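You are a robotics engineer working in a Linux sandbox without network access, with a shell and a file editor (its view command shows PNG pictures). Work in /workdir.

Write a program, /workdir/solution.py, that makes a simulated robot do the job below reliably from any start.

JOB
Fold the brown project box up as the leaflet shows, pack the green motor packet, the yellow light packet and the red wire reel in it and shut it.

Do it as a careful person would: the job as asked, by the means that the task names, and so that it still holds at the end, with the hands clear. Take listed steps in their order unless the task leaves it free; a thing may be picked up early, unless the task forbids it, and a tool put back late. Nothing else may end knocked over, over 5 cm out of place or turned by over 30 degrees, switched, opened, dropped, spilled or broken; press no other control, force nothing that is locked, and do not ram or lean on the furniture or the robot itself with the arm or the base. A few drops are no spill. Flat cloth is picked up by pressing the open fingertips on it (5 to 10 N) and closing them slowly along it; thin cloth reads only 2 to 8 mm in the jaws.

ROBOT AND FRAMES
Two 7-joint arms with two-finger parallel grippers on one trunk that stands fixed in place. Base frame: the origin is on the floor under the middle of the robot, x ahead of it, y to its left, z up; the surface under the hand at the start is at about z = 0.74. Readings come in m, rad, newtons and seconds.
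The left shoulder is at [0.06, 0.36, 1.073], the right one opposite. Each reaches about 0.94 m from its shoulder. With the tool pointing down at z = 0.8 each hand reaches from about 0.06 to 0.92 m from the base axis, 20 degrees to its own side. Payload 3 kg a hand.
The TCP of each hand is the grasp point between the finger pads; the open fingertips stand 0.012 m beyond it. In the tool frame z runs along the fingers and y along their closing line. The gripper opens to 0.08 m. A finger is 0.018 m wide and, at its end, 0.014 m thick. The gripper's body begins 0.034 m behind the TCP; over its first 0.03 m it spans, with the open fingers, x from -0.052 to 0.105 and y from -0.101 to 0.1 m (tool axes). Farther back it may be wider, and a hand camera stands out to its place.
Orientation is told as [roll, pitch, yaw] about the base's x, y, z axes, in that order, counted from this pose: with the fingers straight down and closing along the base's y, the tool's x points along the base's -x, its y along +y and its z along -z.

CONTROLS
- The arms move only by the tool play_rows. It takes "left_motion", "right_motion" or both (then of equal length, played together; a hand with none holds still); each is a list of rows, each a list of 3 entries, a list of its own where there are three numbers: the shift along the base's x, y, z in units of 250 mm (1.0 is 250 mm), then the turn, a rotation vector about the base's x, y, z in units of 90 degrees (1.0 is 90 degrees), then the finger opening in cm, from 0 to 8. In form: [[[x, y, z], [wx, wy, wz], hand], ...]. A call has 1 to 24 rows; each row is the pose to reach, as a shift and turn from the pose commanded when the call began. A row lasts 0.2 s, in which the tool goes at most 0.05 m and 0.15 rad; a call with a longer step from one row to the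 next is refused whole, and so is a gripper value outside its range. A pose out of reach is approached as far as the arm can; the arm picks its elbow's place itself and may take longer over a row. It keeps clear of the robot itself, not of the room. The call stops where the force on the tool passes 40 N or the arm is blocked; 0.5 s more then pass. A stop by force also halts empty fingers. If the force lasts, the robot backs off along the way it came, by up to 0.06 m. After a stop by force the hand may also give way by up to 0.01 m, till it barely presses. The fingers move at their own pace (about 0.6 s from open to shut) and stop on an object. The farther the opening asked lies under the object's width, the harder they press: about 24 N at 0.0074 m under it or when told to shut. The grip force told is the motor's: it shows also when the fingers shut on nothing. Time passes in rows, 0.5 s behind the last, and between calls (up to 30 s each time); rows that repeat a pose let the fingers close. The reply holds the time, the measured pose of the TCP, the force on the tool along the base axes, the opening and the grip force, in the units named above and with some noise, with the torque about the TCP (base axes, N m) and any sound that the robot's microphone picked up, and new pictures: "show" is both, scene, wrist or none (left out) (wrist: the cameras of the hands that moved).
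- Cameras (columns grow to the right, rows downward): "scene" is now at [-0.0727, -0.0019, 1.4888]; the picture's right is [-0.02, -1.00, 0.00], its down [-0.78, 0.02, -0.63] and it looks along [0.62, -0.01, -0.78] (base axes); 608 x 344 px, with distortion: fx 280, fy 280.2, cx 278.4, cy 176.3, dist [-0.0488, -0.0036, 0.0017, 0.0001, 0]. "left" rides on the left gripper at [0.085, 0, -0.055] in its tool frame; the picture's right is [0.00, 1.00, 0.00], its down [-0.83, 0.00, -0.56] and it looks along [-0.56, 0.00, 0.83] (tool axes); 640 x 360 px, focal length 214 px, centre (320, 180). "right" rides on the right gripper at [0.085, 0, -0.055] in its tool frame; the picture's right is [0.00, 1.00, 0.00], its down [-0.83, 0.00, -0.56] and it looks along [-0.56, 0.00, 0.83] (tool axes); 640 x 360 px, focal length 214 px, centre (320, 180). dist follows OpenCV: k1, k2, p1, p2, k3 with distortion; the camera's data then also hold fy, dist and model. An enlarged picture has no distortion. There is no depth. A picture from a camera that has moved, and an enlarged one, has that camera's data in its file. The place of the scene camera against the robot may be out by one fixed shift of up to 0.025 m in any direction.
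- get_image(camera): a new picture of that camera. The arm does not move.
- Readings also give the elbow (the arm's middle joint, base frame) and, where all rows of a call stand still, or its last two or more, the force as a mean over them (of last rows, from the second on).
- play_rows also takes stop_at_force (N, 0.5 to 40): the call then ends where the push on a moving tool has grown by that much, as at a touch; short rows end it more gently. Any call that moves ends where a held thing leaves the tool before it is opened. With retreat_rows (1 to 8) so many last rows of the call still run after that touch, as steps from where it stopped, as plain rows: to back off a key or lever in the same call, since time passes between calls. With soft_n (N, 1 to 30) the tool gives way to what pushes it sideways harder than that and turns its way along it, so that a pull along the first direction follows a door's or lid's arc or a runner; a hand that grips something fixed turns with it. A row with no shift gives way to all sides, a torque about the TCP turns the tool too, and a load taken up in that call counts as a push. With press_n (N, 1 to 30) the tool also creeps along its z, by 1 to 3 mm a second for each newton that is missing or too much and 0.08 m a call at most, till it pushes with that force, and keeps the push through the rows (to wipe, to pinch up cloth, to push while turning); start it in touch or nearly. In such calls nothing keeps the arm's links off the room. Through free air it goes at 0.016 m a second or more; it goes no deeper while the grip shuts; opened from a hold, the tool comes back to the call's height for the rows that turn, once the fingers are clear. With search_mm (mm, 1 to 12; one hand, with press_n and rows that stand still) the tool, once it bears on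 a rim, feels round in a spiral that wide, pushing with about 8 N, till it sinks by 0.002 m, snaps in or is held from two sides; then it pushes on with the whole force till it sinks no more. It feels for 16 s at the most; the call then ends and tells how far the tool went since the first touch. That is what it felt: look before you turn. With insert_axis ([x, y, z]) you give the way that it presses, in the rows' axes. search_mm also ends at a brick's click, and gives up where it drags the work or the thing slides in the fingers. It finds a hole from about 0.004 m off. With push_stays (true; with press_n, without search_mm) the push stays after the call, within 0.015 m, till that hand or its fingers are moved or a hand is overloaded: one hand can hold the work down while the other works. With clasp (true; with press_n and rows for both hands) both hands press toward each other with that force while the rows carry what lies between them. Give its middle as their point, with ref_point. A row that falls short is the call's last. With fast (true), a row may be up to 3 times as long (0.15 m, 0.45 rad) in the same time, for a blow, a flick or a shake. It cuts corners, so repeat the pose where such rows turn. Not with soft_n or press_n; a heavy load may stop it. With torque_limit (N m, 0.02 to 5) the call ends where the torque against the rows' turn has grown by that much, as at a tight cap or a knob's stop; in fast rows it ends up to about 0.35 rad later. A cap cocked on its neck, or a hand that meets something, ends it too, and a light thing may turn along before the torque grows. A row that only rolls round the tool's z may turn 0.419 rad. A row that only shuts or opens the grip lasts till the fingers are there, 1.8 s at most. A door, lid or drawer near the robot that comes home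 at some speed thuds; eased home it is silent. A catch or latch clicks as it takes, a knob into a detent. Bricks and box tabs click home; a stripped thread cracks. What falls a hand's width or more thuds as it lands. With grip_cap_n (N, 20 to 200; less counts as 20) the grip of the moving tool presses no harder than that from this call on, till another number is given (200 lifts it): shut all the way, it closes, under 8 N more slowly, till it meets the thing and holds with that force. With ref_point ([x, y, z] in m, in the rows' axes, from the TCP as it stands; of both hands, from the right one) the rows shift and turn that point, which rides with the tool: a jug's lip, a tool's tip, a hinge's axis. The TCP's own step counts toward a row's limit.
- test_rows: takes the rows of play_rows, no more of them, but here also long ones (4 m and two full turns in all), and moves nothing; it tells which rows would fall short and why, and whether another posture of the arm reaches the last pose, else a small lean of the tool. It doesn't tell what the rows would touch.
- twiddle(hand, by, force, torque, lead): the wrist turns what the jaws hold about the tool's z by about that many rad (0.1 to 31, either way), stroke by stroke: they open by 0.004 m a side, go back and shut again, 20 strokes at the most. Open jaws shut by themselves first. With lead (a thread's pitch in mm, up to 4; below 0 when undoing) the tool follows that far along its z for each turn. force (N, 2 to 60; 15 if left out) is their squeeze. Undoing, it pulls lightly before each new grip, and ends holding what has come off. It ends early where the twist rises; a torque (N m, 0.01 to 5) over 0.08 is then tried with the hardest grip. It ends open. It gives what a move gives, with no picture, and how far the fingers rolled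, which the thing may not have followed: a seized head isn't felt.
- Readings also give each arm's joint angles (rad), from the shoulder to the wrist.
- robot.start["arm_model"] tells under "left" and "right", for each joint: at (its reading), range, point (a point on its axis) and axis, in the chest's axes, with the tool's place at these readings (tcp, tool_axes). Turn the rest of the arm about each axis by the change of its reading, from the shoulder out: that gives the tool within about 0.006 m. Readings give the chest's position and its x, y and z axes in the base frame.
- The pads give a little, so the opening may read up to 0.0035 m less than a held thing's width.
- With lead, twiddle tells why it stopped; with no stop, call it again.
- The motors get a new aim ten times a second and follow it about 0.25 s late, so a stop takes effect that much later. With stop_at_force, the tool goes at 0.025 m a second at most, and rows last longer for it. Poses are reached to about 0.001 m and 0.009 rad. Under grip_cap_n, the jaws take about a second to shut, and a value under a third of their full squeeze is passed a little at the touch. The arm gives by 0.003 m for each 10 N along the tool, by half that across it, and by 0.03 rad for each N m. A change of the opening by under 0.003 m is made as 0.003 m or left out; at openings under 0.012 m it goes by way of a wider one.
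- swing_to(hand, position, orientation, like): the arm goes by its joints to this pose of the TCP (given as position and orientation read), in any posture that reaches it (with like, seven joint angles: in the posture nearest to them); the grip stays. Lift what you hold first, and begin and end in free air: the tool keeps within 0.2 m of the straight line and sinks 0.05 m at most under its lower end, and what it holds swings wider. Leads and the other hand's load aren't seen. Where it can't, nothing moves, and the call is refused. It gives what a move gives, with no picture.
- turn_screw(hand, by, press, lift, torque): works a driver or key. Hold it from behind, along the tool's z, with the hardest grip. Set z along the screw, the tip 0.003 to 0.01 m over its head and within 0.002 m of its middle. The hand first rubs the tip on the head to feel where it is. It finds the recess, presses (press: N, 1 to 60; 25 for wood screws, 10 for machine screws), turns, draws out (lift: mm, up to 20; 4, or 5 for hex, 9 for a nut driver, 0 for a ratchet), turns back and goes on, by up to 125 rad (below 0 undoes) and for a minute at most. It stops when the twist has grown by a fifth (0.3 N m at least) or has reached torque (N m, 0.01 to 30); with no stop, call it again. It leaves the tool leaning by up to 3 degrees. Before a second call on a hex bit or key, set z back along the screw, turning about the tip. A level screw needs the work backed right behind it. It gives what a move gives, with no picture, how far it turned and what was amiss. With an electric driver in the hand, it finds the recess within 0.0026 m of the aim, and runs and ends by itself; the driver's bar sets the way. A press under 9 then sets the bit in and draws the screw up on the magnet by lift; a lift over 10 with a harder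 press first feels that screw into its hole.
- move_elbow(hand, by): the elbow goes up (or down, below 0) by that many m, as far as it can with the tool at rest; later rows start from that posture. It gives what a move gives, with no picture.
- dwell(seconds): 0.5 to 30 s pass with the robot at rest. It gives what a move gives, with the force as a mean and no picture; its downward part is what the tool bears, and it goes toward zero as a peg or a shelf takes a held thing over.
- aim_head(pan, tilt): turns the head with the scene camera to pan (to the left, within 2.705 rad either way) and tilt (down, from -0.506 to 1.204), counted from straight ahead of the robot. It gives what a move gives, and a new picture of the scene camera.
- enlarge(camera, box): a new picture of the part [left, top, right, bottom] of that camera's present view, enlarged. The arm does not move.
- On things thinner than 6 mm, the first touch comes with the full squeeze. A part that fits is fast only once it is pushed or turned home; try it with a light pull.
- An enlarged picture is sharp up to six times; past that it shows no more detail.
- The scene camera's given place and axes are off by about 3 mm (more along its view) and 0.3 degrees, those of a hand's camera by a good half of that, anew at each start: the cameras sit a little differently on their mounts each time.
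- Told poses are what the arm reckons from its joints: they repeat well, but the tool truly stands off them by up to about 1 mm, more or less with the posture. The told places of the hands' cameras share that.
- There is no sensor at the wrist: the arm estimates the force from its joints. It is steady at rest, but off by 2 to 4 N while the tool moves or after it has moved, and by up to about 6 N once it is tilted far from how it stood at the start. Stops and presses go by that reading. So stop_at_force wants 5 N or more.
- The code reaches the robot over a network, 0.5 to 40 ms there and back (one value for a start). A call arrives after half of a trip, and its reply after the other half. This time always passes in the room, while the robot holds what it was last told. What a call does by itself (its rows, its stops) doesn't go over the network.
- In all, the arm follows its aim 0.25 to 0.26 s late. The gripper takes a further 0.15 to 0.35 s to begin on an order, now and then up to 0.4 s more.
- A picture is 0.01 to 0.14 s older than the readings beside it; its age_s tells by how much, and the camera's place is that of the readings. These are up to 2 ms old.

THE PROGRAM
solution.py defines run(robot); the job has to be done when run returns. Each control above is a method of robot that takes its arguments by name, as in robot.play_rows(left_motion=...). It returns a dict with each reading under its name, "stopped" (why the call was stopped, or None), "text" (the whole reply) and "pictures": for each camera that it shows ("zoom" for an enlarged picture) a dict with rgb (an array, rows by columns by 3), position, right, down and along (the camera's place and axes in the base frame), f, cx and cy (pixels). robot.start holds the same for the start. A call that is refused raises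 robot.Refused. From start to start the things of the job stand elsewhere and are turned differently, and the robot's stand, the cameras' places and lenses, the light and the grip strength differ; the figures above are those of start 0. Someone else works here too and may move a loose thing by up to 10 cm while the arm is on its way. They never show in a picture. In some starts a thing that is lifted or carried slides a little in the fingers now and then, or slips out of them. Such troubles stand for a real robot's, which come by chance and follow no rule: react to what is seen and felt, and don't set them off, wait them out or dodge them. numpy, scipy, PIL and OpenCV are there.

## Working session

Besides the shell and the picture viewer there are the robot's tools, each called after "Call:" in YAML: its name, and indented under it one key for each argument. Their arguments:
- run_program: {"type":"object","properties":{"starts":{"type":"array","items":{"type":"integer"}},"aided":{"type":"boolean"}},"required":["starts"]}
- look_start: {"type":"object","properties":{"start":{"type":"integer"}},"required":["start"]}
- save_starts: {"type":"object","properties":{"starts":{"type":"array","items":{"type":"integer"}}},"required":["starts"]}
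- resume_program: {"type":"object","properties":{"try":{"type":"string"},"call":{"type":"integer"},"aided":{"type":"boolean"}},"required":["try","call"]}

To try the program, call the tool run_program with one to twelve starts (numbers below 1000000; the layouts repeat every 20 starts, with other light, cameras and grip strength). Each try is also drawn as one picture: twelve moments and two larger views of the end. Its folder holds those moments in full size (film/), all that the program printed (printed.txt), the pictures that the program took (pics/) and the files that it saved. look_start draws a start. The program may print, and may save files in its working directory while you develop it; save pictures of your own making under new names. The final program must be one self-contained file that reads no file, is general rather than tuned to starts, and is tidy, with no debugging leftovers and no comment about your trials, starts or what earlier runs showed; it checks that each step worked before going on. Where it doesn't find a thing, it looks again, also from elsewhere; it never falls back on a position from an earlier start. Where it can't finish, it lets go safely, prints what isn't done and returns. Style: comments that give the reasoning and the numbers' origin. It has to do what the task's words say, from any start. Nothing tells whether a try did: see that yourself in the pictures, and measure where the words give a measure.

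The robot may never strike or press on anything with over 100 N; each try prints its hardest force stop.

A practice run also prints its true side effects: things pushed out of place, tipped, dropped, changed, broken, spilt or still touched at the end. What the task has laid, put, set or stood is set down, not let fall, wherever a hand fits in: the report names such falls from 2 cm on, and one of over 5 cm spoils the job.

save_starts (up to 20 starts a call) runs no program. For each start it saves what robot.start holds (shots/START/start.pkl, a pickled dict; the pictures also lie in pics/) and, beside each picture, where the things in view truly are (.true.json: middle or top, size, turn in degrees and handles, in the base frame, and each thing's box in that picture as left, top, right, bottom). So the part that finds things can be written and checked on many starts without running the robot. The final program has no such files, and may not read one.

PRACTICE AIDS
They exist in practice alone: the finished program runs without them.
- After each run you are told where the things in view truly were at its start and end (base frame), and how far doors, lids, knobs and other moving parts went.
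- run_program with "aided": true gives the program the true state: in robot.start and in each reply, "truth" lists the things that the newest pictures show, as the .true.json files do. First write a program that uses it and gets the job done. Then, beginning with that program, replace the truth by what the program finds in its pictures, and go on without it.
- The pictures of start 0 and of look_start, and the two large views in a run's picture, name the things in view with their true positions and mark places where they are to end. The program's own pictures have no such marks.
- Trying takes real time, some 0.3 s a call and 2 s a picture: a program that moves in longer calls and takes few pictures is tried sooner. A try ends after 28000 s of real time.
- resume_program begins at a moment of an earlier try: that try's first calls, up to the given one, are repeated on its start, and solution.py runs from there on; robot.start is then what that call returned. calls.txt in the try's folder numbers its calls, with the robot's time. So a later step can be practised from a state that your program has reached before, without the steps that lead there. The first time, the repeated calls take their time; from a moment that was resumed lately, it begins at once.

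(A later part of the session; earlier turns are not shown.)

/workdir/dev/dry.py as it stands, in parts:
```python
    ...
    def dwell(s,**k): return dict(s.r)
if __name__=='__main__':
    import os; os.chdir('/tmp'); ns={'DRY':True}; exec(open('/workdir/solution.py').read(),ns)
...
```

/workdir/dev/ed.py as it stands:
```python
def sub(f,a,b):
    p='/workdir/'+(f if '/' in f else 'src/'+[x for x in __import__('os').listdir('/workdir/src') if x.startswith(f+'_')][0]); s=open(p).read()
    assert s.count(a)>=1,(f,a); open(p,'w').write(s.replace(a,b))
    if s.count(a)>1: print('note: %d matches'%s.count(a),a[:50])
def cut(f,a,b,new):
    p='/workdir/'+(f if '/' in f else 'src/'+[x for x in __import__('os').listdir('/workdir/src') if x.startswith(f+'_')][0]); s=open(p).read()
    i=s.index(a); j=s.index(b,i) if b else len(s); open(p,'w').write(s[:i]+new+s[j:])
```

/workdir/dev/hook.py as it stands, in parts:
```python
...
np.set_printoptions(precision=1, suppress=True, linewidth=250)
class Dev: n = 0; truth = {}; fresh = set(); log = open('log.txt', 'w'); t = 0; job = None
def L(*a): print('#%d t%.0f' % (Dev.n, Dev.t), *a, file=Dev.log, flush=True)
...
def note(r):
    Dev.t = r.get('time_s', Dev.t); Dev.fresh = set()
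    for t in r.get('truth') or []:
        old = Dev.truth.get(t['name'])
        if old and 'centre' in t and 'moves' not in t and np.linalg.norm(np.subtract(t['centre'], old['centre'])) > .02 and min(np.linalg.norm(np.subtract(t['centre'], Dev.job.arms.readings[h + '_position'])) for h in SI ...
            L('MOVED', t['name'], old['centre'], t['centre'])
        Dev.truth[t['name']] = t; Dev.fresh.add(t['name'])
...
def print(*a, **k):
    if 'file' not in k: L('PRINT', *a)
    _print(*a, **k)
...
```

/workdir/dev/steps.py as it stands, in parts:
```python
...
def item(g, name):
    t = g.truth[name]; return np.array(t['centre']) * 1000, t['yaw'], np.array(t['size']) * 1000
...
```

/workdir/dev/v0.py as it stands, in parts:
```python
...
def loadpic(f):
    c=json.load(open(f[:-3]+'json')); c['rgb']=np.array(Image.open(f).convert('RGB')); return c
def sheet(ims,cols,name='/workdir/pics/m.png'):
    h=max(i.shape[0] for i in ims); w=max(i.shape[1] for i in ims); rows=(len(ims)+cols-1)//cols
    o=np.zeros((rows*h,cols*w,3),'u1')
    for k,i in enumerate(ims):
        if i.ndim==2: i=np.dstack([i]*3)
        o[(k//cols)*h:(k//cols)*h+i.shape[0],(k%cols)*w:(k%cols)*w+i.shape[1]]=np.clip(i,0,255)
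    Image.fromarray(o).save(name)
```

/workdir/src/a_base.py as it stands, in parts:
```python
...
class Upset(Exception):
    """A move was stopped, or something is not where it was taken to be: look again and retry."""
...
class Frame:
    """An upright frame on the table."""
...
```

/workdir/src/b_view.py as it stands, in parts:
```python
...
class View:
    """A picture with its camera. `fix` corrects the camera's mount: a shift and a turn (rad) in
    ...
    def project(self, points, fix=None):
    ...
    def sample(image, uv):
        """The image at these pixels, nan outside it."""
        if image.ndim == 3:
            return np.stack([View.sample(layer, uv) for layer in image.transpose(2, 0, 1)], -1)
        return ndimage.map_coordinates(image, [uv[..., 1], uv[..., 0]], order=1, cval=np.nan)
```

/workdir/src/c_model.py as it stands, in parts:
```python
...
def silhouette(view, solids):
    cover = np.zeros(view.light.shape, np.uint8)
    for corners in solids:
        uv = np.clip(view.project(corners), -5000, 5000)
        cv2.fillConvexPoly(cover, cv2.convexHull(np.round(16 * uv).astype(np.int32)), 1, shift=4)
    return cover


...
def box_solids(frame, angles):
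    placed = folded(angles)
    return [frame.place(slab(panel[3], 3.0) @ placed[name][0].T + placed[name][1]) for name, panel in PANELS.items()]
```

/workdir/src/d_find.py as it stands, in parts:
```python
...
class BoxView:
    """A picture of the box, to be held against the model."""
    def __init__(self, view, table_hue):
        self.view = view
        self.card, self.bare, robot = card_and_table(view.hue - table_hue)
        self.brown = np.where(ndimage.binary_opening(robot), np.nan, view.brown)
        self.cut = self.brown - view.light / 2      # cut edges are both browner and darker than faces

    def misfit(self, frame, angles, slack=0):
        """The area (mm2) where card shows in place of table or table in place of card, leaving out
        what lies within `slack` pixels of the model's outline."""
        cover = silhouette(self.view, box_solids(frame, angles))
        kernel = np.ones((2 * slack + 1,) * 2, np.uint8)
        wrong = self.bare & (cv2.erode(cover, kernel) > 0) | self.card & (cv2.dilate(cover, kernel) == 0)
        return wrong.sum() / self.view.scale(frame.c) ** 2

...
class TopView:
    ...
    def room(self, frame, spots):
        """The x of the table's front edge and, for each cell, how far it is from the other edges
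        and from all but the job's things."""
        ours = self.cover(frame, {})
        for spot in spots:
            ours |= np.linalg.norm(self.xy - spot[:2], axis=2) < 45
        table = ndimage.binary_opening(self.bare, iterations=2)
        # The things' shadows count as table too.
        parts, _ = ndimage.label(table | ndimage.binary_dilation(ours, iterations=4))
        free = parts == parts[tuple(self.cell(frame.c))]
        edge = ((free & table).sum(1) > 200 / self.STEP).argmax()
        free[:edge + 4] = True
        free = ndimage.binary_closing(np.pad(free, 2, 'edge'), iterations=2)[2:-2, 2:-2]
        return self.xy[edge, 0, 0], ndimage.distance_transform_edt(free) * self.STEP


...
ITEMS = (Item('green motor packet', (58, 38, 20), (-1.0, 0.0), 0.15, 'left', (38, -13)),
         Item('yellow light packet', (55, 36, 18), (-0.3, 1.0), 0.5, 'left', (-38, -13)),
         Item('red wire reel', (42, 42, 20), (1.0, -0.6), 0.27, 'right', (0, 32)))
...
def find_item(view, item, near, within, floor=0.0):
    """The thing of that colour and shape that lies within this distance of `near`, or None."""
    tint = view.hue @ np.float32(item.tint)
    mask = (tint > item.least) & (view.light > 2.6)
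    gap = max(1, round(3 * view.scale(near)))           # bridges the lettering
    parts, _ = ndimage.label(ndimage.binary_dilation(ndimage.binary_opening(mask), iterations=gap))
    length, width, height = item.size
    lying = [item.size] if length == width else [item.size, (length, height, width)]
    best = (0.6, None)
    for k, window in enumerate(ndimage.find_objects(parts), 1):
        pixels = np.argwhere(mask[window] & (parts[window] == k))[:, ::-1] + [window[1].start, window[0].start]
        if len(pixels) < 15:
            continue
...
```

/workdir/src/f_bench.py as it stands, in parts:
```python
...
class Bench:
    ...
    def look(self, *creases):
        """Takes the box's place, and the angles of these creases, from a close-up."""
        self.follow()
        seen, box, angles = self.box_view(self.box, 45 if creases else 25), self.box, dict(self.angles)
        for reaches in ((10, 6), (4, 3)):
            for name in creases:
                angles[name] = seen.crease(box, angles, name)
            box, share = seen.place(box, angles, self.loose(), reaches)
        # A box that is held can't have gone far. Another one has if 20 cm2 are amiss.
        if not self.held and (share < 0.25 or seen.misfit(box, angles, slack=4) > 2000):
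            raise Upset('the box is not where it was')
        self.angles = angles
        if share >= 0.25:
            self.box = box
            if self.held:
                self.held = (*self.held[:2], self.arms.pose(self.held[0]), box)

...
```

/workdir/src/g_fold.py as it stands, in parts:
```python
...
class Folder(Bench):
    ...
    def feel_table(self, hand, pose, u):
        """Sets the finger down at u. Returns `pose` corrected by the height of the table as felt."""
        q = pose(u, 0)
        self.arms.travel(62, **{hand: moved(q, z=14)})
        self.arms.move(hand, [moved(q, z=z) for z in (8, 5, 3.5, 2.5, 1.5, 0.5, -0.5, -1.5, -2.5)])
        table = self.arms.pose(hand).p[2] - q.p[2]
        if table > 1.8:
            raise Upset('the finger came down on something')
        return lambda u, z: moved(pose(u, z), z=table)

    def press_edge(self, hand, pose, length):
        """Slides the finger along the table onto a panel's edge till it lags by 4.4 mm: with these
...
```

```bash
cd /workdir; cat src/h_job.py; ls runs | tail -5; ls runs/061_start19 runs/061_start19/pics; grep -v MOVED runs/061_start19/log.txt | cut -c1-200 | head -60
```

```text
# ---------------------------------------------------------------- the job

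SWEEP = 262         # the turning blank reaches 207 from its middle, a packet 35 from its own; 20 to spare
GRIP = 7            # the fingertips' height over the underside of a thing that they hold


class Job(Folder):
    def __init__(self, robot):
        super().__init__(robot)
        self.top = self.edge = self.room = self.work = None

    def spot(self, item):
        """Finds the thing with the scene camera: where it last was, or else anywhere on the table."""
        def seek(near, within):
            self.found[item] = find_item(self.close_up(near[None], within), item, near, 1.6 * within)
            return self.found[item]
        if self.found.get(item) and seek(self.found[item].frame.c, 140):
            return self.found[item]
        self.stand_back()
        for x, y in sorted(((x, y) for x in (0, 250, -200) for y in (0, 300, -300)),
                           key=lambda at: abs(at[0]) * 3 + abs(at[1] - 200 * SIDE[item.hand])):
            if seek(self.box.point(0, MIDDLE) + [x, y, 0], 190):
                return self.found[item]
        raise Upset(f'the {item.name} is not to be seen')

    def survey(self, number):
        self.find_box()
        self.calibrate()
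        self.top = TopView(self.picture('scene'))
        self.edge, self.room = self.top.room(self.box, [self.spot(item).frame.c for item in ITEMS])
        # The hands need room up to these lines round the blank, and the near side's finger some table.
        lines = np.vstack([np.linspace(a, b, 12) for a, b in (
            ((240, -110), (240, 220)), ((-60, 350), (110, 350)), ((-60, -270), (110, -270)))])
        places = self.top.xy[(self.top.xy[..., 0] > self.edge + 150) & (abs(self.top.xy[..., 1] + 50) < 100)]
        room = self.room[tuple(np.moveaxis(self.top.cell(places[:, None] + lines), -1, 0))]
        # Both arms work at ease round x = 480 and y = -30.
        cost = 30 * np.maximum(25 - room, 0).mean(1) + np.linalg.norm((places - [480, -30]) * [0.2, 0.1], axis=1)
        self.work = Frame(*places[cost.argmin()], 0)
        return True

    def out_of_the_way(self, xy, spare=0):
        """Whether these places are clear of the turning blank and of the finger that raises the lid."""
        x, y = np.moveaxis(xy - self.work.c[:2], -1, 0)
        return ((abs(x) > 85 + spare) | (y < 0) | (y > 335 + spare)) & np.all(
            [np.linalg.norm(xy - frame.point(0, MIDDLE)[:2], axis=-1) > SWEEP + spare for frame in (self.box, self.work)], 0)

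    def parking_place(self, item):
        xy = self.top.xy
        cost = np.linalg.norm(xy - self.found[item].frame.c[:2], axis=2) + 1000 * ~self.out_of_the_way(xy, 10)
        # The hand needs more room behind a thing than beside it: the leaflet stands high.
        cost += 20 * np.maximum(50 - np.minimum(self.room, np.roll(self.room, -20, 0)), 0)
        cost += 20 * np.maximum(self.edge + 55 - xy[..., 0], 0)
        # Pointing down, a hand reaches from 370 to 750 mm from its shoulder with ease.
        cost += 20 * np.maximum(abs(np.linalg.norm(xy - [60, 360 * SIDE[item.hand]], axis=2) - 560) - 190, 0)
        for other in set(ITEMS) - {item}:
            cost += 20 * np.maximum(90 - np.linalg.norm(xy - self.found[other].frame.c[:2], axis=2), 0)
        return xy[np.unravel_index(cost.argmin(), cost.shape)]

    def lower(self, hand, q, height):
        """Goes down onto q from that height, feeling its way. Returns by how much it was stopped short."""
        touched = self.arms.move(hand, [moved(q, z=z) for z in np.linspace(height, 0, 2 + int(height / 5))[1:]], stop_at_force=8)
        return self.arms.pose(hand).p[2] - q.p[2] if touched else 0

    def pick(self, item, high):
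        """Takes the thing across its width and lifts it; the hand comes `high` over the table.
        Returns the hand and the thing's width."""
        found, hand = self.spot(item), item.hand
        if SIDE[hand] * found.frame.c[1] < -150:
            hand, = set(SIDE) - {hand}
        self.step_aside(*set(SIDE) - {hand})

        def over(z):
            # Of the two ways round, the one is taken that has the camera nearer the robot.
            turn = wrap(2 * found.frame.yaw, ACROSS[hand]) / 2 if found.size[0] > found.size[1] else ACROSS[hand]
            return Frame(*found.frame.c[:2], turn).pose(0, 0, z, 0, found.size[1] + 26)
        for _ in range(4):
            self.arms.travel(high, **{hand: over(60)})
            seen, before, high = find_item(self.picture(hand), item, found.frame.c, 150), found, 60
            if not seen:
                self.step_aside(hand)
            found = self.found[item] = seen or self.spot(item)
            if np.linalg.norm(found.frame.c - before.frame.c) < 12:
                break
        self.arms.move(hand, [over(50), over(found.size[2] + 8)])
        if self.lower(hand, over(GRIP), found.size[2] + 8 - GRIP) > 4:
            raise Upset(f'the fingers came down on the {item.name}')
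        self.arms.move(hand, [self.arms.aim[hand]._replace(o=0)])
        self.arms.move(hand, [moved(self.arms.aim[hand], z=z) for z in (0, 4, 12, 28)])
        if not -6 < self.arms.pose(hand).o - found.size[1] < 4:
            self.put(hand, over(GRIP)._replace(o=0), 28, 80)
            raise Upset(f'the fingers missed the {item.name}')
        return hand, found.size[1]

    def put(self, hand, q, height, opening):
        """Sets what the hand holds down at q, lets go and rises."""
        self.lower(hand, moved(q, z=-0.5), height)
        q = self.arms.aim[hand]._replace(o=opening)
        self.arms.move(hand, [q])
        self.arms.move(hand, [q] + [moved(q, z=z) for z in (5, 20, 55)])

    def make_room(self, number):
        for item in ITEMS:
            if not self.out_of_the_way(self.spot(item).frame.c[:2]):
                hand, width = self.pick(item, 70)
                q = Frame(*self.parking_place(item), 0).pose(0, 0, GRIP, ACROSS[hand] / 2)
                self.arms.travel(35, **{hand: moved(q, z=14)})
                self.put(hand, q, 14, width + 20)
                self.found[item] = self.found[item]._replace(frame=Frame(*q.p[:2], 0))
        self.stand_back()
        return all(self.out_of_the_way(self.spot(item).frame.c[:2]) for item in ITEMS)

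    def turn_blank(self, number):
        """Turns and slides the blank to its work place, squeezed between the backs of two fingers."""
        def hands(share, x, z):
            # The middle gets to its place early, so that the corners sweep where there is room.
            yaw = self.box.yaw - share * self.box.yaw
            middle = self.work.point(0, MIDDLE) + (1 - share) ** 2 * (self.box.point(0, MIDDLE) - self.work.point(0, MIDDLE))
            frame = Frame(*(middle - MIDDLE * about('z', yaw)[:, 1])[:2], yaw)
            return {hand: frame.pose(side * way * (x + BACK), 25 + 10 * side, z, ACROSS[hand], ly=12 * side, ref=(0, HALF * side))
                    for hand, side in SIDE.items()}

        def play(rows):
            self.arms.play({hand: [hands(*row)[hand] for row in rows] for hand in SIDE})
        self.look()
        way = 1 if self.box.yaw > 0 else -1
        self.arms.travel(90, **hands(0, 143, 20))
        self.look()
        # The sides' edges lie at 131.5. Pressed in by 3.5 mm each and raised a little, they don't slip.
        play([(0, 143, 8), (0, 143, 3), (0, 139, 1)] + [(0, x, 0.3) for x in (135, 132, 130, 128)])
        count = 2 + int(max(abs(self.box.yaw) / 7, np.linalg.norm(self.box.point(0, MIDDLE) - self.work.point(0, MIDDLE)) / 12))
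        play([(0, 128, 2)] + [(share, 128, 4) for share in np.linspace(0, 1, count + 1)]
             + [(1, 128, 4), (1, 128, 2), (1, 128, 1), (1, 132, 1), (1, 138, 2), (1, 138, 70)])
        self.box = self.work
        self.step_aside(*SIDE)
        self.look()
        return abs(self.box.yaw) < 7 and np.linalg.norm(self.box.c - self.work.c) < 12 + 4 * number

    def packed(self, item):
        """Whether the thing was last seen on the box's floor."""
        x, y, _ = self.box.local(self.found[item].frame.c)
        return abs(x) < 65 and -35 < y < 42

    def pack(self, item, number):
        self.release()
        self.look()
        hand, width = self.pick(item, 70)
        # The open lid stands 150 mm high.
        high = 185 if hand == 'left' else 70
        self.arms.travel(high, **{hand: self.box.pose(*item.slot, high, ACROSS[hand])})
        self.look()
        q = self.box.pose(*item.slot, 3 + GRIP, ACROSS[hand])
        self.arms.move(hand, [moved(q, z=48)])
        self.put(hand, q, 48, width + 6)
        self.found[item] = find_item(self.picture(hand), item, q.p, 150, 3) or self.found[item]
        self.step_aside(hand, high=high)
        return self.packed(item)

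    def steps(self):
        """(what, step, the creases that it moves), in the leaflet's order."""
        yield 'find the blank and the things', self.survey
        yield 'clear the table round the blank', self.make_room
        yield 'turn the blank', self.turn_blank
        for end in (1, -1):
            yield f'fold the {END[end]}side', partial(self.fold_side, end), END[end] + 'side'
        for end in END:
            yield f'fold the {END[end]}front ear', partial(self.fold_ear, end, -1), END[end] + 'front ear'
        yield 'raise the front wall', self.raise_front_wall, 'front wall'
        yield 'lock the front wall', self.roll_front_wall, 'front wall', 'wall top', 'inner wall'
        for end in END:
            yield f'fold the {END[end]}back ear', partial(self.fold_ear, end, 1), END[end] + 'back ear'
        for end in END:
            yield f'fold the {END[end]}wing', partial(self.fold_wing, end), END[end] + 'wing'
        yield 'fold the flap', self.fold_flap, 'flap'
        yield 'raise the lid', self.raise_lid, 'back wall', 'lid'
        for item in ITEMS:
            yield f'pack the {item.name}', partial(self.pack, item)
        yield 'shut the box', self.shut, 'back wall', 'lid'


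def run(robot):
    job = Job(robot)
    steps = list(job.steps())
    try:
        while steps:
            job.attempt(*steps[0])
            steps.pop(0)
    except GiveUp:
        print('Not done: ' + '; '.join(step[0] for step in steps) + '.')
        job.let_go()
    try:
        job.stand_back()
    except Upset as trouble:
        print(f'The hands could not stand back: {trouble}.')
059_start0
060_start0
060_start19
061_start0
061_start19
runs/061_start19:
calls.txt
film
film.png
log.txt
look_053.pkl
look_059.pkl
look_065.pkl
look_071.pkl
pics
printed.txt
solution.py
state_000_find_the_blank_and_the_things.b64
state_021_clear_the_table_round_the_blank.b64
state_052_turn_the_blank.b64

runs/061_start19/pics:
000_left.json
000_left.png
000_right.json
000_right.png
000_scene.json
000_scene.png
002_scene.json
002_scene.png
003_zoom.json
003_zoom.png
004_zoom.json
004_zoom.png
007_left.json
007_left.png
008_right.json
008_right.png
012_left.json
012_left.png
013_right.json
013_right.png
015_zoom.json
015_zoom.png
016_scene.json
016_scene.png
018_zoom.json
018_zoom.png
020_zoom.json
020_zoom.png
022_zoom.json
022_zoom.png
023_zoom.json
023_zoom.png
024_zoom.json
024_zoom.png
028_left.json
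028_left.png
039_zoom.json
039_zoom.png
040_zoom.json
040_zoom.png
041_zoom.json
041_zoom.png
045_right.json
045_right.png
058_zoom.json
058_zoom.png
059_zoom.json
059_zoom.png
060_zoom.json
060_zoom.png
061_zoom.json
061_zoom.png
065_scene.json
065_scene.png
066_zoom.json
066_zoom.png
067_zoom.json
067_zoom.png
072_scene.json
072_scene.png
073_zoom.json
073_zoom.png
074_zoom.json
074_zoom.png
078_scene.json
078_scene.png
079_zoom.json
079_zoom.png
080_zoom.json
080_zoom.png
084_zoom.json
084_zoom.png
#0 t0 == find the blank and the things
#14 t18 calib [95. 85. 92. 68. 71. 95.] [-1.   3.5 -6.1] [-2.5  1.5 -1.1] [-0.6  0.5 -1.9] [-0.6 -0.5  0.8]
#17 t20 find green f832 381,276 y39 h20 e[0.8 0.5] -2 z10 t0
#19 t21 find yellow f832 380,276 y42 h18 e[-187.5  -69.3] -41 z9 t0
#21 t23 find red f759 451,-148 y-1 h20 e[-0.7 -0.4] 19 z10 t0
#21 t23 work 416,48 edge 264.0 box 477,84 y109.7 e[0.5 0.4] -0.3
#21 t23 == clear the table round the blank
#22 t23 find green f1089 381,277 y39 h20 e[0.8 0.6] -2 z10 t0
#23 t23 find green f1089 381,277 y39 h20 e[0.9 0.6] -2 z10 t0
#26 t30 find green f214 382,276 y40 h20 e[ 2.4 -0.3] -1 z10 t0
#32 t40 STOP stopped in row 3 (left hand): the force on the tool changed by as much as was asked; the commanded pose now li l 318,-63,7 o37 F0,0,0 r -270,150,100 o80 F-1,0,0
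#35 t42 find yellow f1083 417,400 y99 h18 e[-149.9   54.6] 16 z9 t0
#36 t42 find red f1075 451,-147 y-0 h20 e[-1.3  1.1] 20 z10 t0
#37 t42 find red f1070 451,-147 y-0 h20 e[-1.5  1.2] 20 z10 t0
#40 t46 find red f214 451,-147 y1 h20 e[-0.5  1. ] 21 z10 t0
#46 t56 STOP stopped in row 3 (right hand): the force on the tool changed by as much as was asked; the commanded pose now l l 275,-49,100 o80 F-1,-1,1 r -262,123,7 o40 F3,-2,2
#50 t62 find green f1128 426,405 y132 h20 e[-0.7 -1. ] -3 z10 t0
#51 t62 find yellow f1122 566,344 y81 h18 e[-1.  -0.9] -2 z9 t0
#52 t62 find red f1056 450,-204 y19 h20 e[-0.6  0.2] 84 z10 t0
#52 t62 == turn the blank
#53 t62 look box 477,84 y109.7 e[0.5 0.4] -0.3 sh0.93 mis3191  | 
#53 t62 PRINT While trying to turn the blank: the box is not where it was.
#59 t67 look box 477,84 y109.6 e[0.5 0.5] -0.4 sh0.95 mis3140  | 
#59 t67 PRINT While trying to turn the blank: the box is not where it was.
#65 t72 look box 477,84 y109.7 e[0.6 0.4] -0.3 sh0.95 mis3196  | 
#65 t72 PRINT While trying to turn the blank: the box is not where it was.
#71 t77 look box 477,84 y109.7 e[0.6 0.4] -0.3 sh0.93 mis3140  | 
#71 t77 PRINT While trying to turn the blank: the box is not where it was.
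#71 t77 PRINT Not done: turn the blank; fold the far side; fold the near side; fold the near front ear; fold the far front ear; raise the front wall; lock the front wall; fold the near back ear; fold 
#75 t82 FINAL box 477,84 y109.7 e[0.6 0.4] -0.3  [('320,-62,10', 0), ('215,-173,9', 0), ('-261,124,10', 0)]
```

```bash
cd /workdir; cat dev/v0.py; cat dev/v4.py; cat dev/mont.py; cat runs/061_start19/calls.txt | sed -n 50,56p | cut -c1-160
```

```text
import pickle, glob, json, numpy as np, cv2
from PIL import Image
def start(n):
    s=pickle.load(open(f'/workdir/shots/{n}/start.pkl','rb')); T={}
    for f in glob.glob(f'/workdir/shots/{n}/pics/*.true.json'):
        for t in json.load(open(f))['things']: T[t['name']]=t
    return s,T
def loadpic(f):
    c=json.load(open(f[:-3]+'json')); c['rgb']=np.array(Image.open(f).convert('RGB')); return c
def sheet(ims,cols,name='/workdir/pics/m.png'):
    h=max(i.shape[0] for i in ims); w=max(i.shape[1] for i in ims); rows=(len(ims)+cols-1)//cols
    o=np.zeros((rows*h,cols*w,3),'u1')
    for k,i in enumerate(ims):
        if i.ndim==2: i=np.dstack([i]*3)
        o[(k//cols)*h:(k//cols)*h+i.shape[0],(k%cols)*w:(k%cols)*w+i.shape[1]]=np.clip(i,0,255)
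    Image.fromarray(o).save(name)
exec(open('/workdir/dev/v0.py').read())
import time
for f in('a_base','b_view','c_model','d_find'): exec(open(f'/workdir/src/{f}.py').read())
np.set_printoptions(precision=1,suppress=True,linewidth=200)
TH=np.array([.115,.153])
v=View(loadpic('/workdir/runs/025_start0/pics/025_zoom.png'),np.zeros(6))
x,ok=align([(v,v.brown,lambda x:np.r_[x[3]*v.axes[:,2],0,0,0])],lambda x:box_solids(Frame(*x[:3]),{}),[529,-45,0,0],[30,30,10,20],[25,15,8,4,3]); print(x,ok); fix=v.fix
TR={'near side':90,'far side':90,'near front ear':90,'far front ear':90,'front wall':90,'wall top':88,'inner wall':91}
T2={**TR,'near back ear':90,'far back ear':90}
for f,A in [('036_start0/pics/081',{'near side':75,'far side':76,'near front ear':96,'far front ear':96,'front wall':47,'wall top':9,'near back ear':-10,'far back ear':-10}),('048_start0/pics/143',T2),('048_start0/pics/156',{**T2,'near wing':79}),
  ('051_start0/pics/216',{**T2,'near wing':79,'far wing':75,'back wall':46,'lid':17,'flap':96}),('053_start0/pics/189',{**T2,'near wing':93,'far wing':97}),('059_start0/pics/232',{**T2,'near wing':93,'far wing':97,'back wall':87,'lid':96,'flap':83})]:
    v=View(loadpic('runs/%s_zoom.png'%f),fix); B=BoxView(v,TH); t=time.time()
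    F,sh=B.place(Frame(529,-45,0),A,[k for k in A if k not in TR or '036' in f],(25,15,8,4,3)); t1=time.time()-t
    print(f,F.c,'%.1f'%F.yaw,'share %.2f misfit %.0f %.0f t %.1f'%(sh,B.misfit(F,A),B.misfit(F,A,3),t1)); t=time.time()
    print('   ',' '.join('%s %g/%g'%(''.join(w[0] for w in k.split()),B.crease(F,A,k),A.get(k,0)) for k in PANELS if k!='floor' and 'tab' not in k),'t %.1f'%(time.time()-t))
import sys, glob, os
from PIL import Image, ImageDraw
# usage: mont.py run_number cols [scale] names...   (names may be globs; default: all pngs saved by program)
run=sorted(glob.glob(f'/workdir/runs/{int(sys.argv[1]):03d}_*'))[-1]
cols=int(sys.argv[2]); sc=float(sys.argv[3])
fs=[]
for n in sys.argv[4:] or ['*']:
    fs+=[f for f in sorted(glob.glob(f'{run}/{n}.png')) if not f.endswith('film.png')]
ims=[Image.open(f).convert('RGB') for f in fs]
W,H=int(ims[0].size[0]*sc),int(ims[0].size[1]*sc)
rows=(len(ims)+cols-1)//cols
o=Image.new('RGB',(cols*W,rows*H))
for i,(m,f) in enumerate(zip(ims,fs)):
    m=m.resize((W,H),Image.LANCZOS).point(lambda v:int(255*(v/255)**0.8)); ImageDraw.Draw(m).text((4,4),os.path.basename(f)[:-4],fill=(255,255,0))
    o.paste(m,((i%cols)*W,(i//cols)*H))
o.save('/workdir/pics/m.png'); print(run,len(ims),o.size)
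50 62.1 s enlarge
51 62.1 s enlarge
52 62.2 s enlarge
53 62.2 s enlarge
54 63.8 s play_rows
55 65.3 s play_rows
56 66.8 s play_rows
```

View /workdir/runs/061_start19/pics/061_zoom.png

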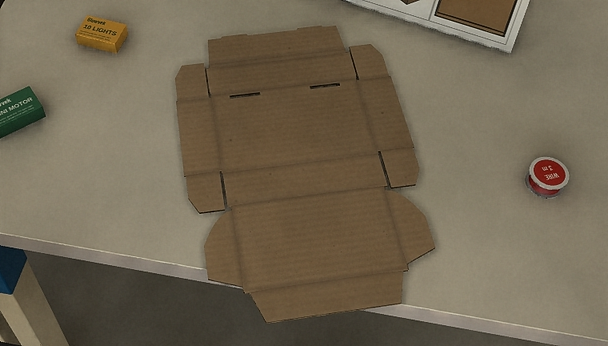

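```bash
cd /workdir; cat > dev/lk.py <<'E'
# lk.py RUNDIR N... : overlay of stored looks
exec(open('/workdir/dev/v0.py').read())
import sys,re
for f in('a_base','b_view','c_model','d_find'): exec(open(f'/workdir/src/{f}.py').read())
np.set_printoptions(precision=1,suppress=True,linewidth=200)
def picof(run,n):
    # the picture of call n
    calls=[l.split() for l in open(run+'/calls.txt')]
    zs=[int(c[0]) for c in calls if c[-1]=='enlarge' and c[0].isdigit()]
    fs=sorted(glob.glob(run+'/pics/*_zoom.png'),key=lambda f:int(re.findall(r'(\d+)_zoom',f)[0]))
    k=zs.index(n); return fs[k-len(zs)] if len(fs)<len(zs) else fs[k]
def load(run,n):
    s=pickle.load(open(run+'/look_%03d.pkl'%n,'rb')); v=View(loadpic(picof(run,n)),s['fix']); return s,BoxView(v,s['hue'])
def overlay(B,F,A):
    im=(255*(B.view.rgb/255)**.7).astype('u1').copy(); cover=silhouette(B.view,box_solids(F,A))>0
    im[B.card&~cover]=(255,0,0); im[B.bare&cover]=(0,0,255)
    for c in box_solids(F,A):
        uv=B.view.project(c.reshape(2,-1,3).mean(0)); cv2.polylines(im,[np.round(uv*16).astype('i4')],True,(0,255,0),1,cv2.LINE_AA,4)
    return im
if __name__=='__main__':
    run=sorted(glob.glob('/workdir/runs/%s*'%sys.argv[1]))[0]; ims=[]
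    for n in map(int,sys.argv[2:]):
        s,B=load(run,n); ims.append(overlay(B,Frame(*s['tbox']),{**s['angles'],**s['truth']}))
    sheet(ims,2 if len(ims)>1 else 1)
E
python3 dev/lk.py 061_start19 53; grep -v MOVED runs/061_start0/log.txt | cut -c1-210 | sed -n '/turn the blank/,/fold the near front ear/p'
```

```text
#64 t78 == turn the blank
#65 t78 look box 539,1 y-74.0 e[-0.3 -1.8] -0.0 sh0.99 mis324  | 
#67 t82 look box 539,1 y-74.0 e[-0.3 -1.7] -0.0 sh0.63 mis735  | 
#71 t91 look box 512,-31 y0.0 e[ 0.5 -0.3] 0.0 sh0.89 mis139  | 
#71 t91 == fold the far side
#73 t94 look box 513,-33 y-0.0 e[ 0.5 -1.6] -0.0 sh0.76 mis559  | 
#75 t96 look box 513,-32 y0.0 e[ 0.5 -1.4] 0.0 sh0.78 mis623  | 
#78 t104 edge felt 0.0 table 2.5 l 1,102,6 o79 F-6,0,18 r 144,20,5 o0 F10,1,2
#84 t127 look box 511,-33 y-0.9 e[ 0.6 -1.7] 0.1 sh0.69 mis687 fS=88/88 | fS88 fFE-11 fBE-12
#84 t127 == fold the near side
#88 t136 edge felt 5.0 table -0.6 l 0,102,6 o79 F-4,0,17 r -149,21,0 o0 F-11,0,3
#94 t158 look box 512,-32 y-0.6 e[ 1.  -1.2] 0.4 sh0.59 mis740 nS=-2/0 | fS88 fFE-11 fBE-12
#94 t158 PRINT Not yet able to fold the near side.
#99 t168 edge felt 6.9 table -0.3 l 1,102,6 o79 F-3,-1,16 r -149,21,1 o0 F-10,0,5
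#105 t190 look box 529,-24 y4.6 e[-0.8 -1.3] -0.4 sh0.60 mis916 nS=18/10 | nS10 fS88 fFE-11 fBE-12
#105 t190 PRINT Not yet able to fold the near side.
#112 t216 look box 532,-25 y5.3 e[ 1.  -0.7] 0.3 sh0.72 mis834 nS=88/89 | nS89 nFE-13 nBE-13 fS88 fFE-11 fBE-12
#112 t216 == fold the near front ear
```

View /workdir/pics/m.png

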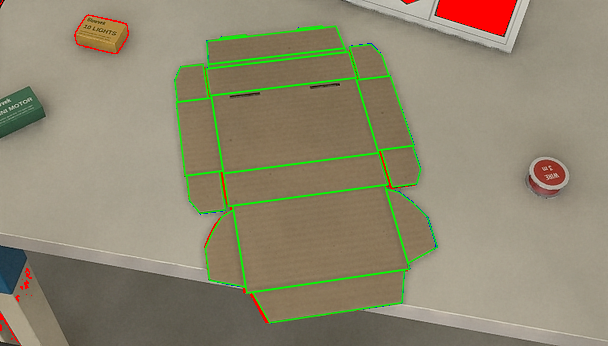

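```bash
cd /workdir; ls runs/001*/ runs/001*/pics runs/002*/pics | head -70; ls pics
```

```text
runs/002_start0/pics:
000_left.json
000_left.png
000_right.json
000_right.png
000_scene.json
000_scene.png
001_zoom.json
001_zoom.png
002_zoom.json
002_zoom.png
003_zoom.json
003_zoom.png
004_zoom.json
004_zoom.png
005_zoom.json
005_zoom.png
006_zoom.json
006_zoom.png
all.png
blank.png
leaf.png
leaf4.png
m.pngls: cannot access 'runs/001*/': No such file or directory
ls: cannot access 'runs/001*/pics': No such file or directory
```

View /workdir/pics/leaf4.png

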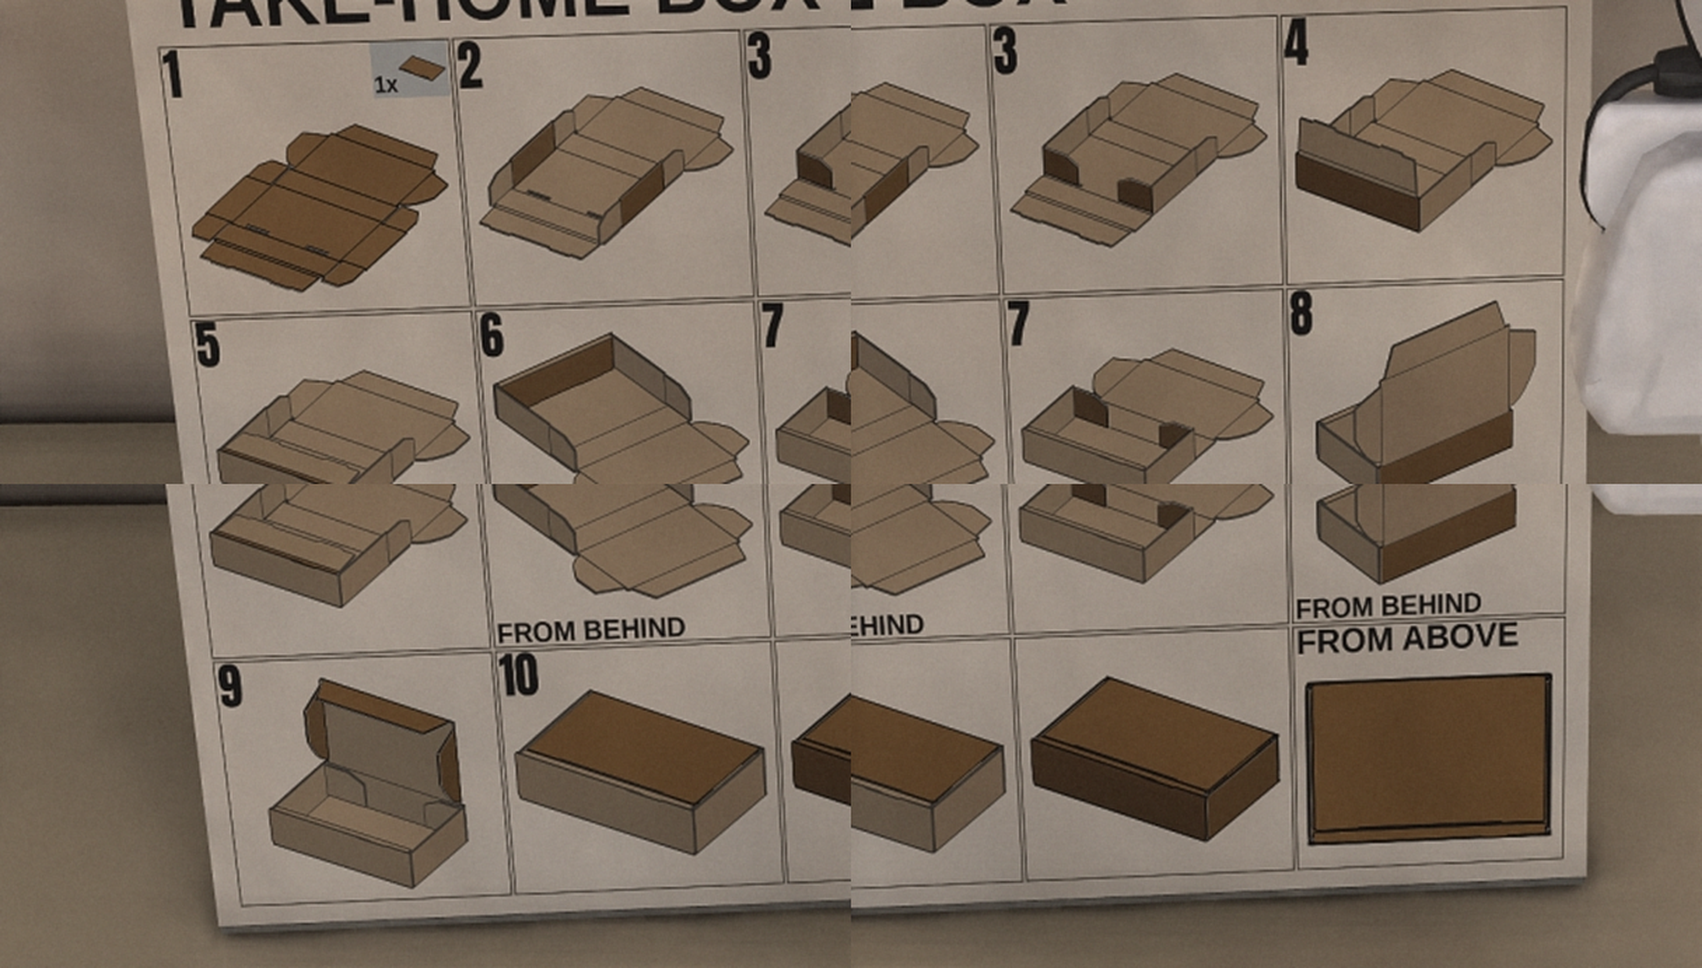

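```bash
cd /workdir; cat > /tmp/p.py <<'E'
exec(open('/workdir/dev/ed.py').read())
sub('dev/hook.py',"if old and 'centre' in t and 'moves' not in t and","if old and t['name'] in OURS and")
sub('dev/hook.py',"class Dev:","OURS = ['brown project box'] + [i.name for i in ITEMS]\nclass Dev:")
sub('d',"""        self.brown = np.where(ndimage""","""        self.patches = ndimage.label(self.card)[0]
        self.brown = np.where(ndimage""")
sub('d',"""        what lies within `slack` pixels of the model's outline.\"\"\"""","""        what lies within `slack` pixels of the model's outline. Brown that hangs together with
        nothing in that outline, as the leaflet's drawings, is not the box's.\"\"\"""")
sub('d',"""        wrong = self.bare & (cv2.erode(cover, kernel) > 0) | self.card & (cv2.dilate(cover, kernel) == 0)
""","""        ours = np.bincount(self.patches[self.card & (cover > 0)], minlength=self.patches.max() + 1) > 0
        wrong = self.bare & (cv2.erode(cover, kernel) > 0) | ours[self.patches] & (cv2.dilate(cover, kernel) == 0)
""")
sub('d',"""    tint = view.hue @ np.float32(item.tint)
    mask = (tint > item.least) & (view.light > 2.6)
""","""    tints = {other: view.hue @ np.float32(other.tint) - other.least for other in ITEMS}
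    tint = tints[item]
    mask = (tint > 0) & (tint == np.max(list(tints.values()), 0)) & (view.light > 2.6)
""")
E
python3 /tmp/p.py; cat > /tmp/e.py <<'E'
exec(open('/workdir/dev/v0.py').read())
for f in('a_base','b_view','c_model','d_find'): exec(open(f'/workdir/src/{f}.py').read())
import base64,zlib
ims=[]
for run in ('061_start0','061_start19'):
    s=pickle.loads(zlib.decompress(base64.b64decode(open(glob.glob(f'/workdir/runs/{run}/state_*clear*')[0]).read())))
    v=View(loadpic(f'/workdir/runs/{run}/pics/016_scene.png'),s['fix']['scene'])
    xs=np.arange(s['edge']-30,s['edge']+60,3.); print(run,s['edge'])
    P=np.array([[[x,y,740] for y in np.arange(-350,-200,5)] for x in xs])
    print(' '.join('%d:%.2f'%(x-s['edge'],l) for x,l in zip(xs,np.nanmedian(v.sample(v.light,v.project(P)),1))))
E
python3 /tmp/e.py
```

```text
Traceback (most recent call last):
  File "/tmp/e.py", line 7, in <module>
    v=View(loadpic(f'/workdir/runs/{run}/pics/016_scene.png'),s['fix']['scene'])
           ~~~~~~~^^^^^^^^^^^^^^^^^^^^^^^^^^^^^^^^^^^^^^^^^^^
  File "<string>", line 9, in loadpic
FileNotFoundError: [Errno 2] No such file or directory: '/workdir/runs/061_start0/pics/016_scene.json'
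```

```bash
cd /workdir; sed -i "s|f'/workdir/runs/{run}/pics/016_scene.png'|sorted(glob.glob(f'/workdir/runs/{run}/pics/01?_scene.png'))[0]|" /tmp/e.py; python3 /tmp/e.py
```

```text
061_start0 360.0
-30:4.24 -27:4.22 -24:4.22 -21:4.22 -18:4.21 -15:4.22 -12:4.22 -9:4.22 -6:4.20 -3:4.25 0:4.49 3:4.81 6:4.91 9:4.90 12:4.89 15:4.94 18:4.95 21:4.90 24:4.87 27:4.87 30:4.87 33:4.87 36:4.87 39:4.87 42:4.87 45:4.86 48:4.85 51:4.85 54:4.85 57:4.84
061_start19 264.0
-30:4.28 -27:4.28 -24:4.28 -21:4.28 -18:4.27 -15:4.26 -12:4.26 -9:4.25 -6:4.24 -3:4.26 0:4.63 3:4.74 6:4.72 9:4.69 12:4.80 15:4.83 18:4.80 21:4.80 24:4.81 27:4.80 30:4.80 33:4.80 36:4.80 39:4.80 42:4.79 45:4.78 48:4.79 51:4.79 54:4.78 57:4.78
```

```bash
cd /workdir; cat > /tmp/p.py <<'E'
exec(open('/workdir/dev/ed.py').read())
sub('d',"""        return self.xy[edge, 0, 0], ndimage""","""        # The table's front face and its rounded edge show as the first 20 mm.
        return self.xy[edge, 0, 0] + 20, ndimage""")
sub('h',"self.edge + 55 - xy","self.edge + 45 - xy")
sub('g',"""            raise Upset('the finger came down on something')
""","""            raise Upset('the finger came down on something')
        if table < -2.2:    # no touch: the finger is beyond the table's edge
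            table = 0.7
""")
sub('f',"for reaches in ((10, 6), (4, 3)):","for reaches in ((10, 6) if self.held else (20, 10, 6), (4, 3)):")
E
python3 /tmp/p.py; dev/build
```

```text
1351 lines
```

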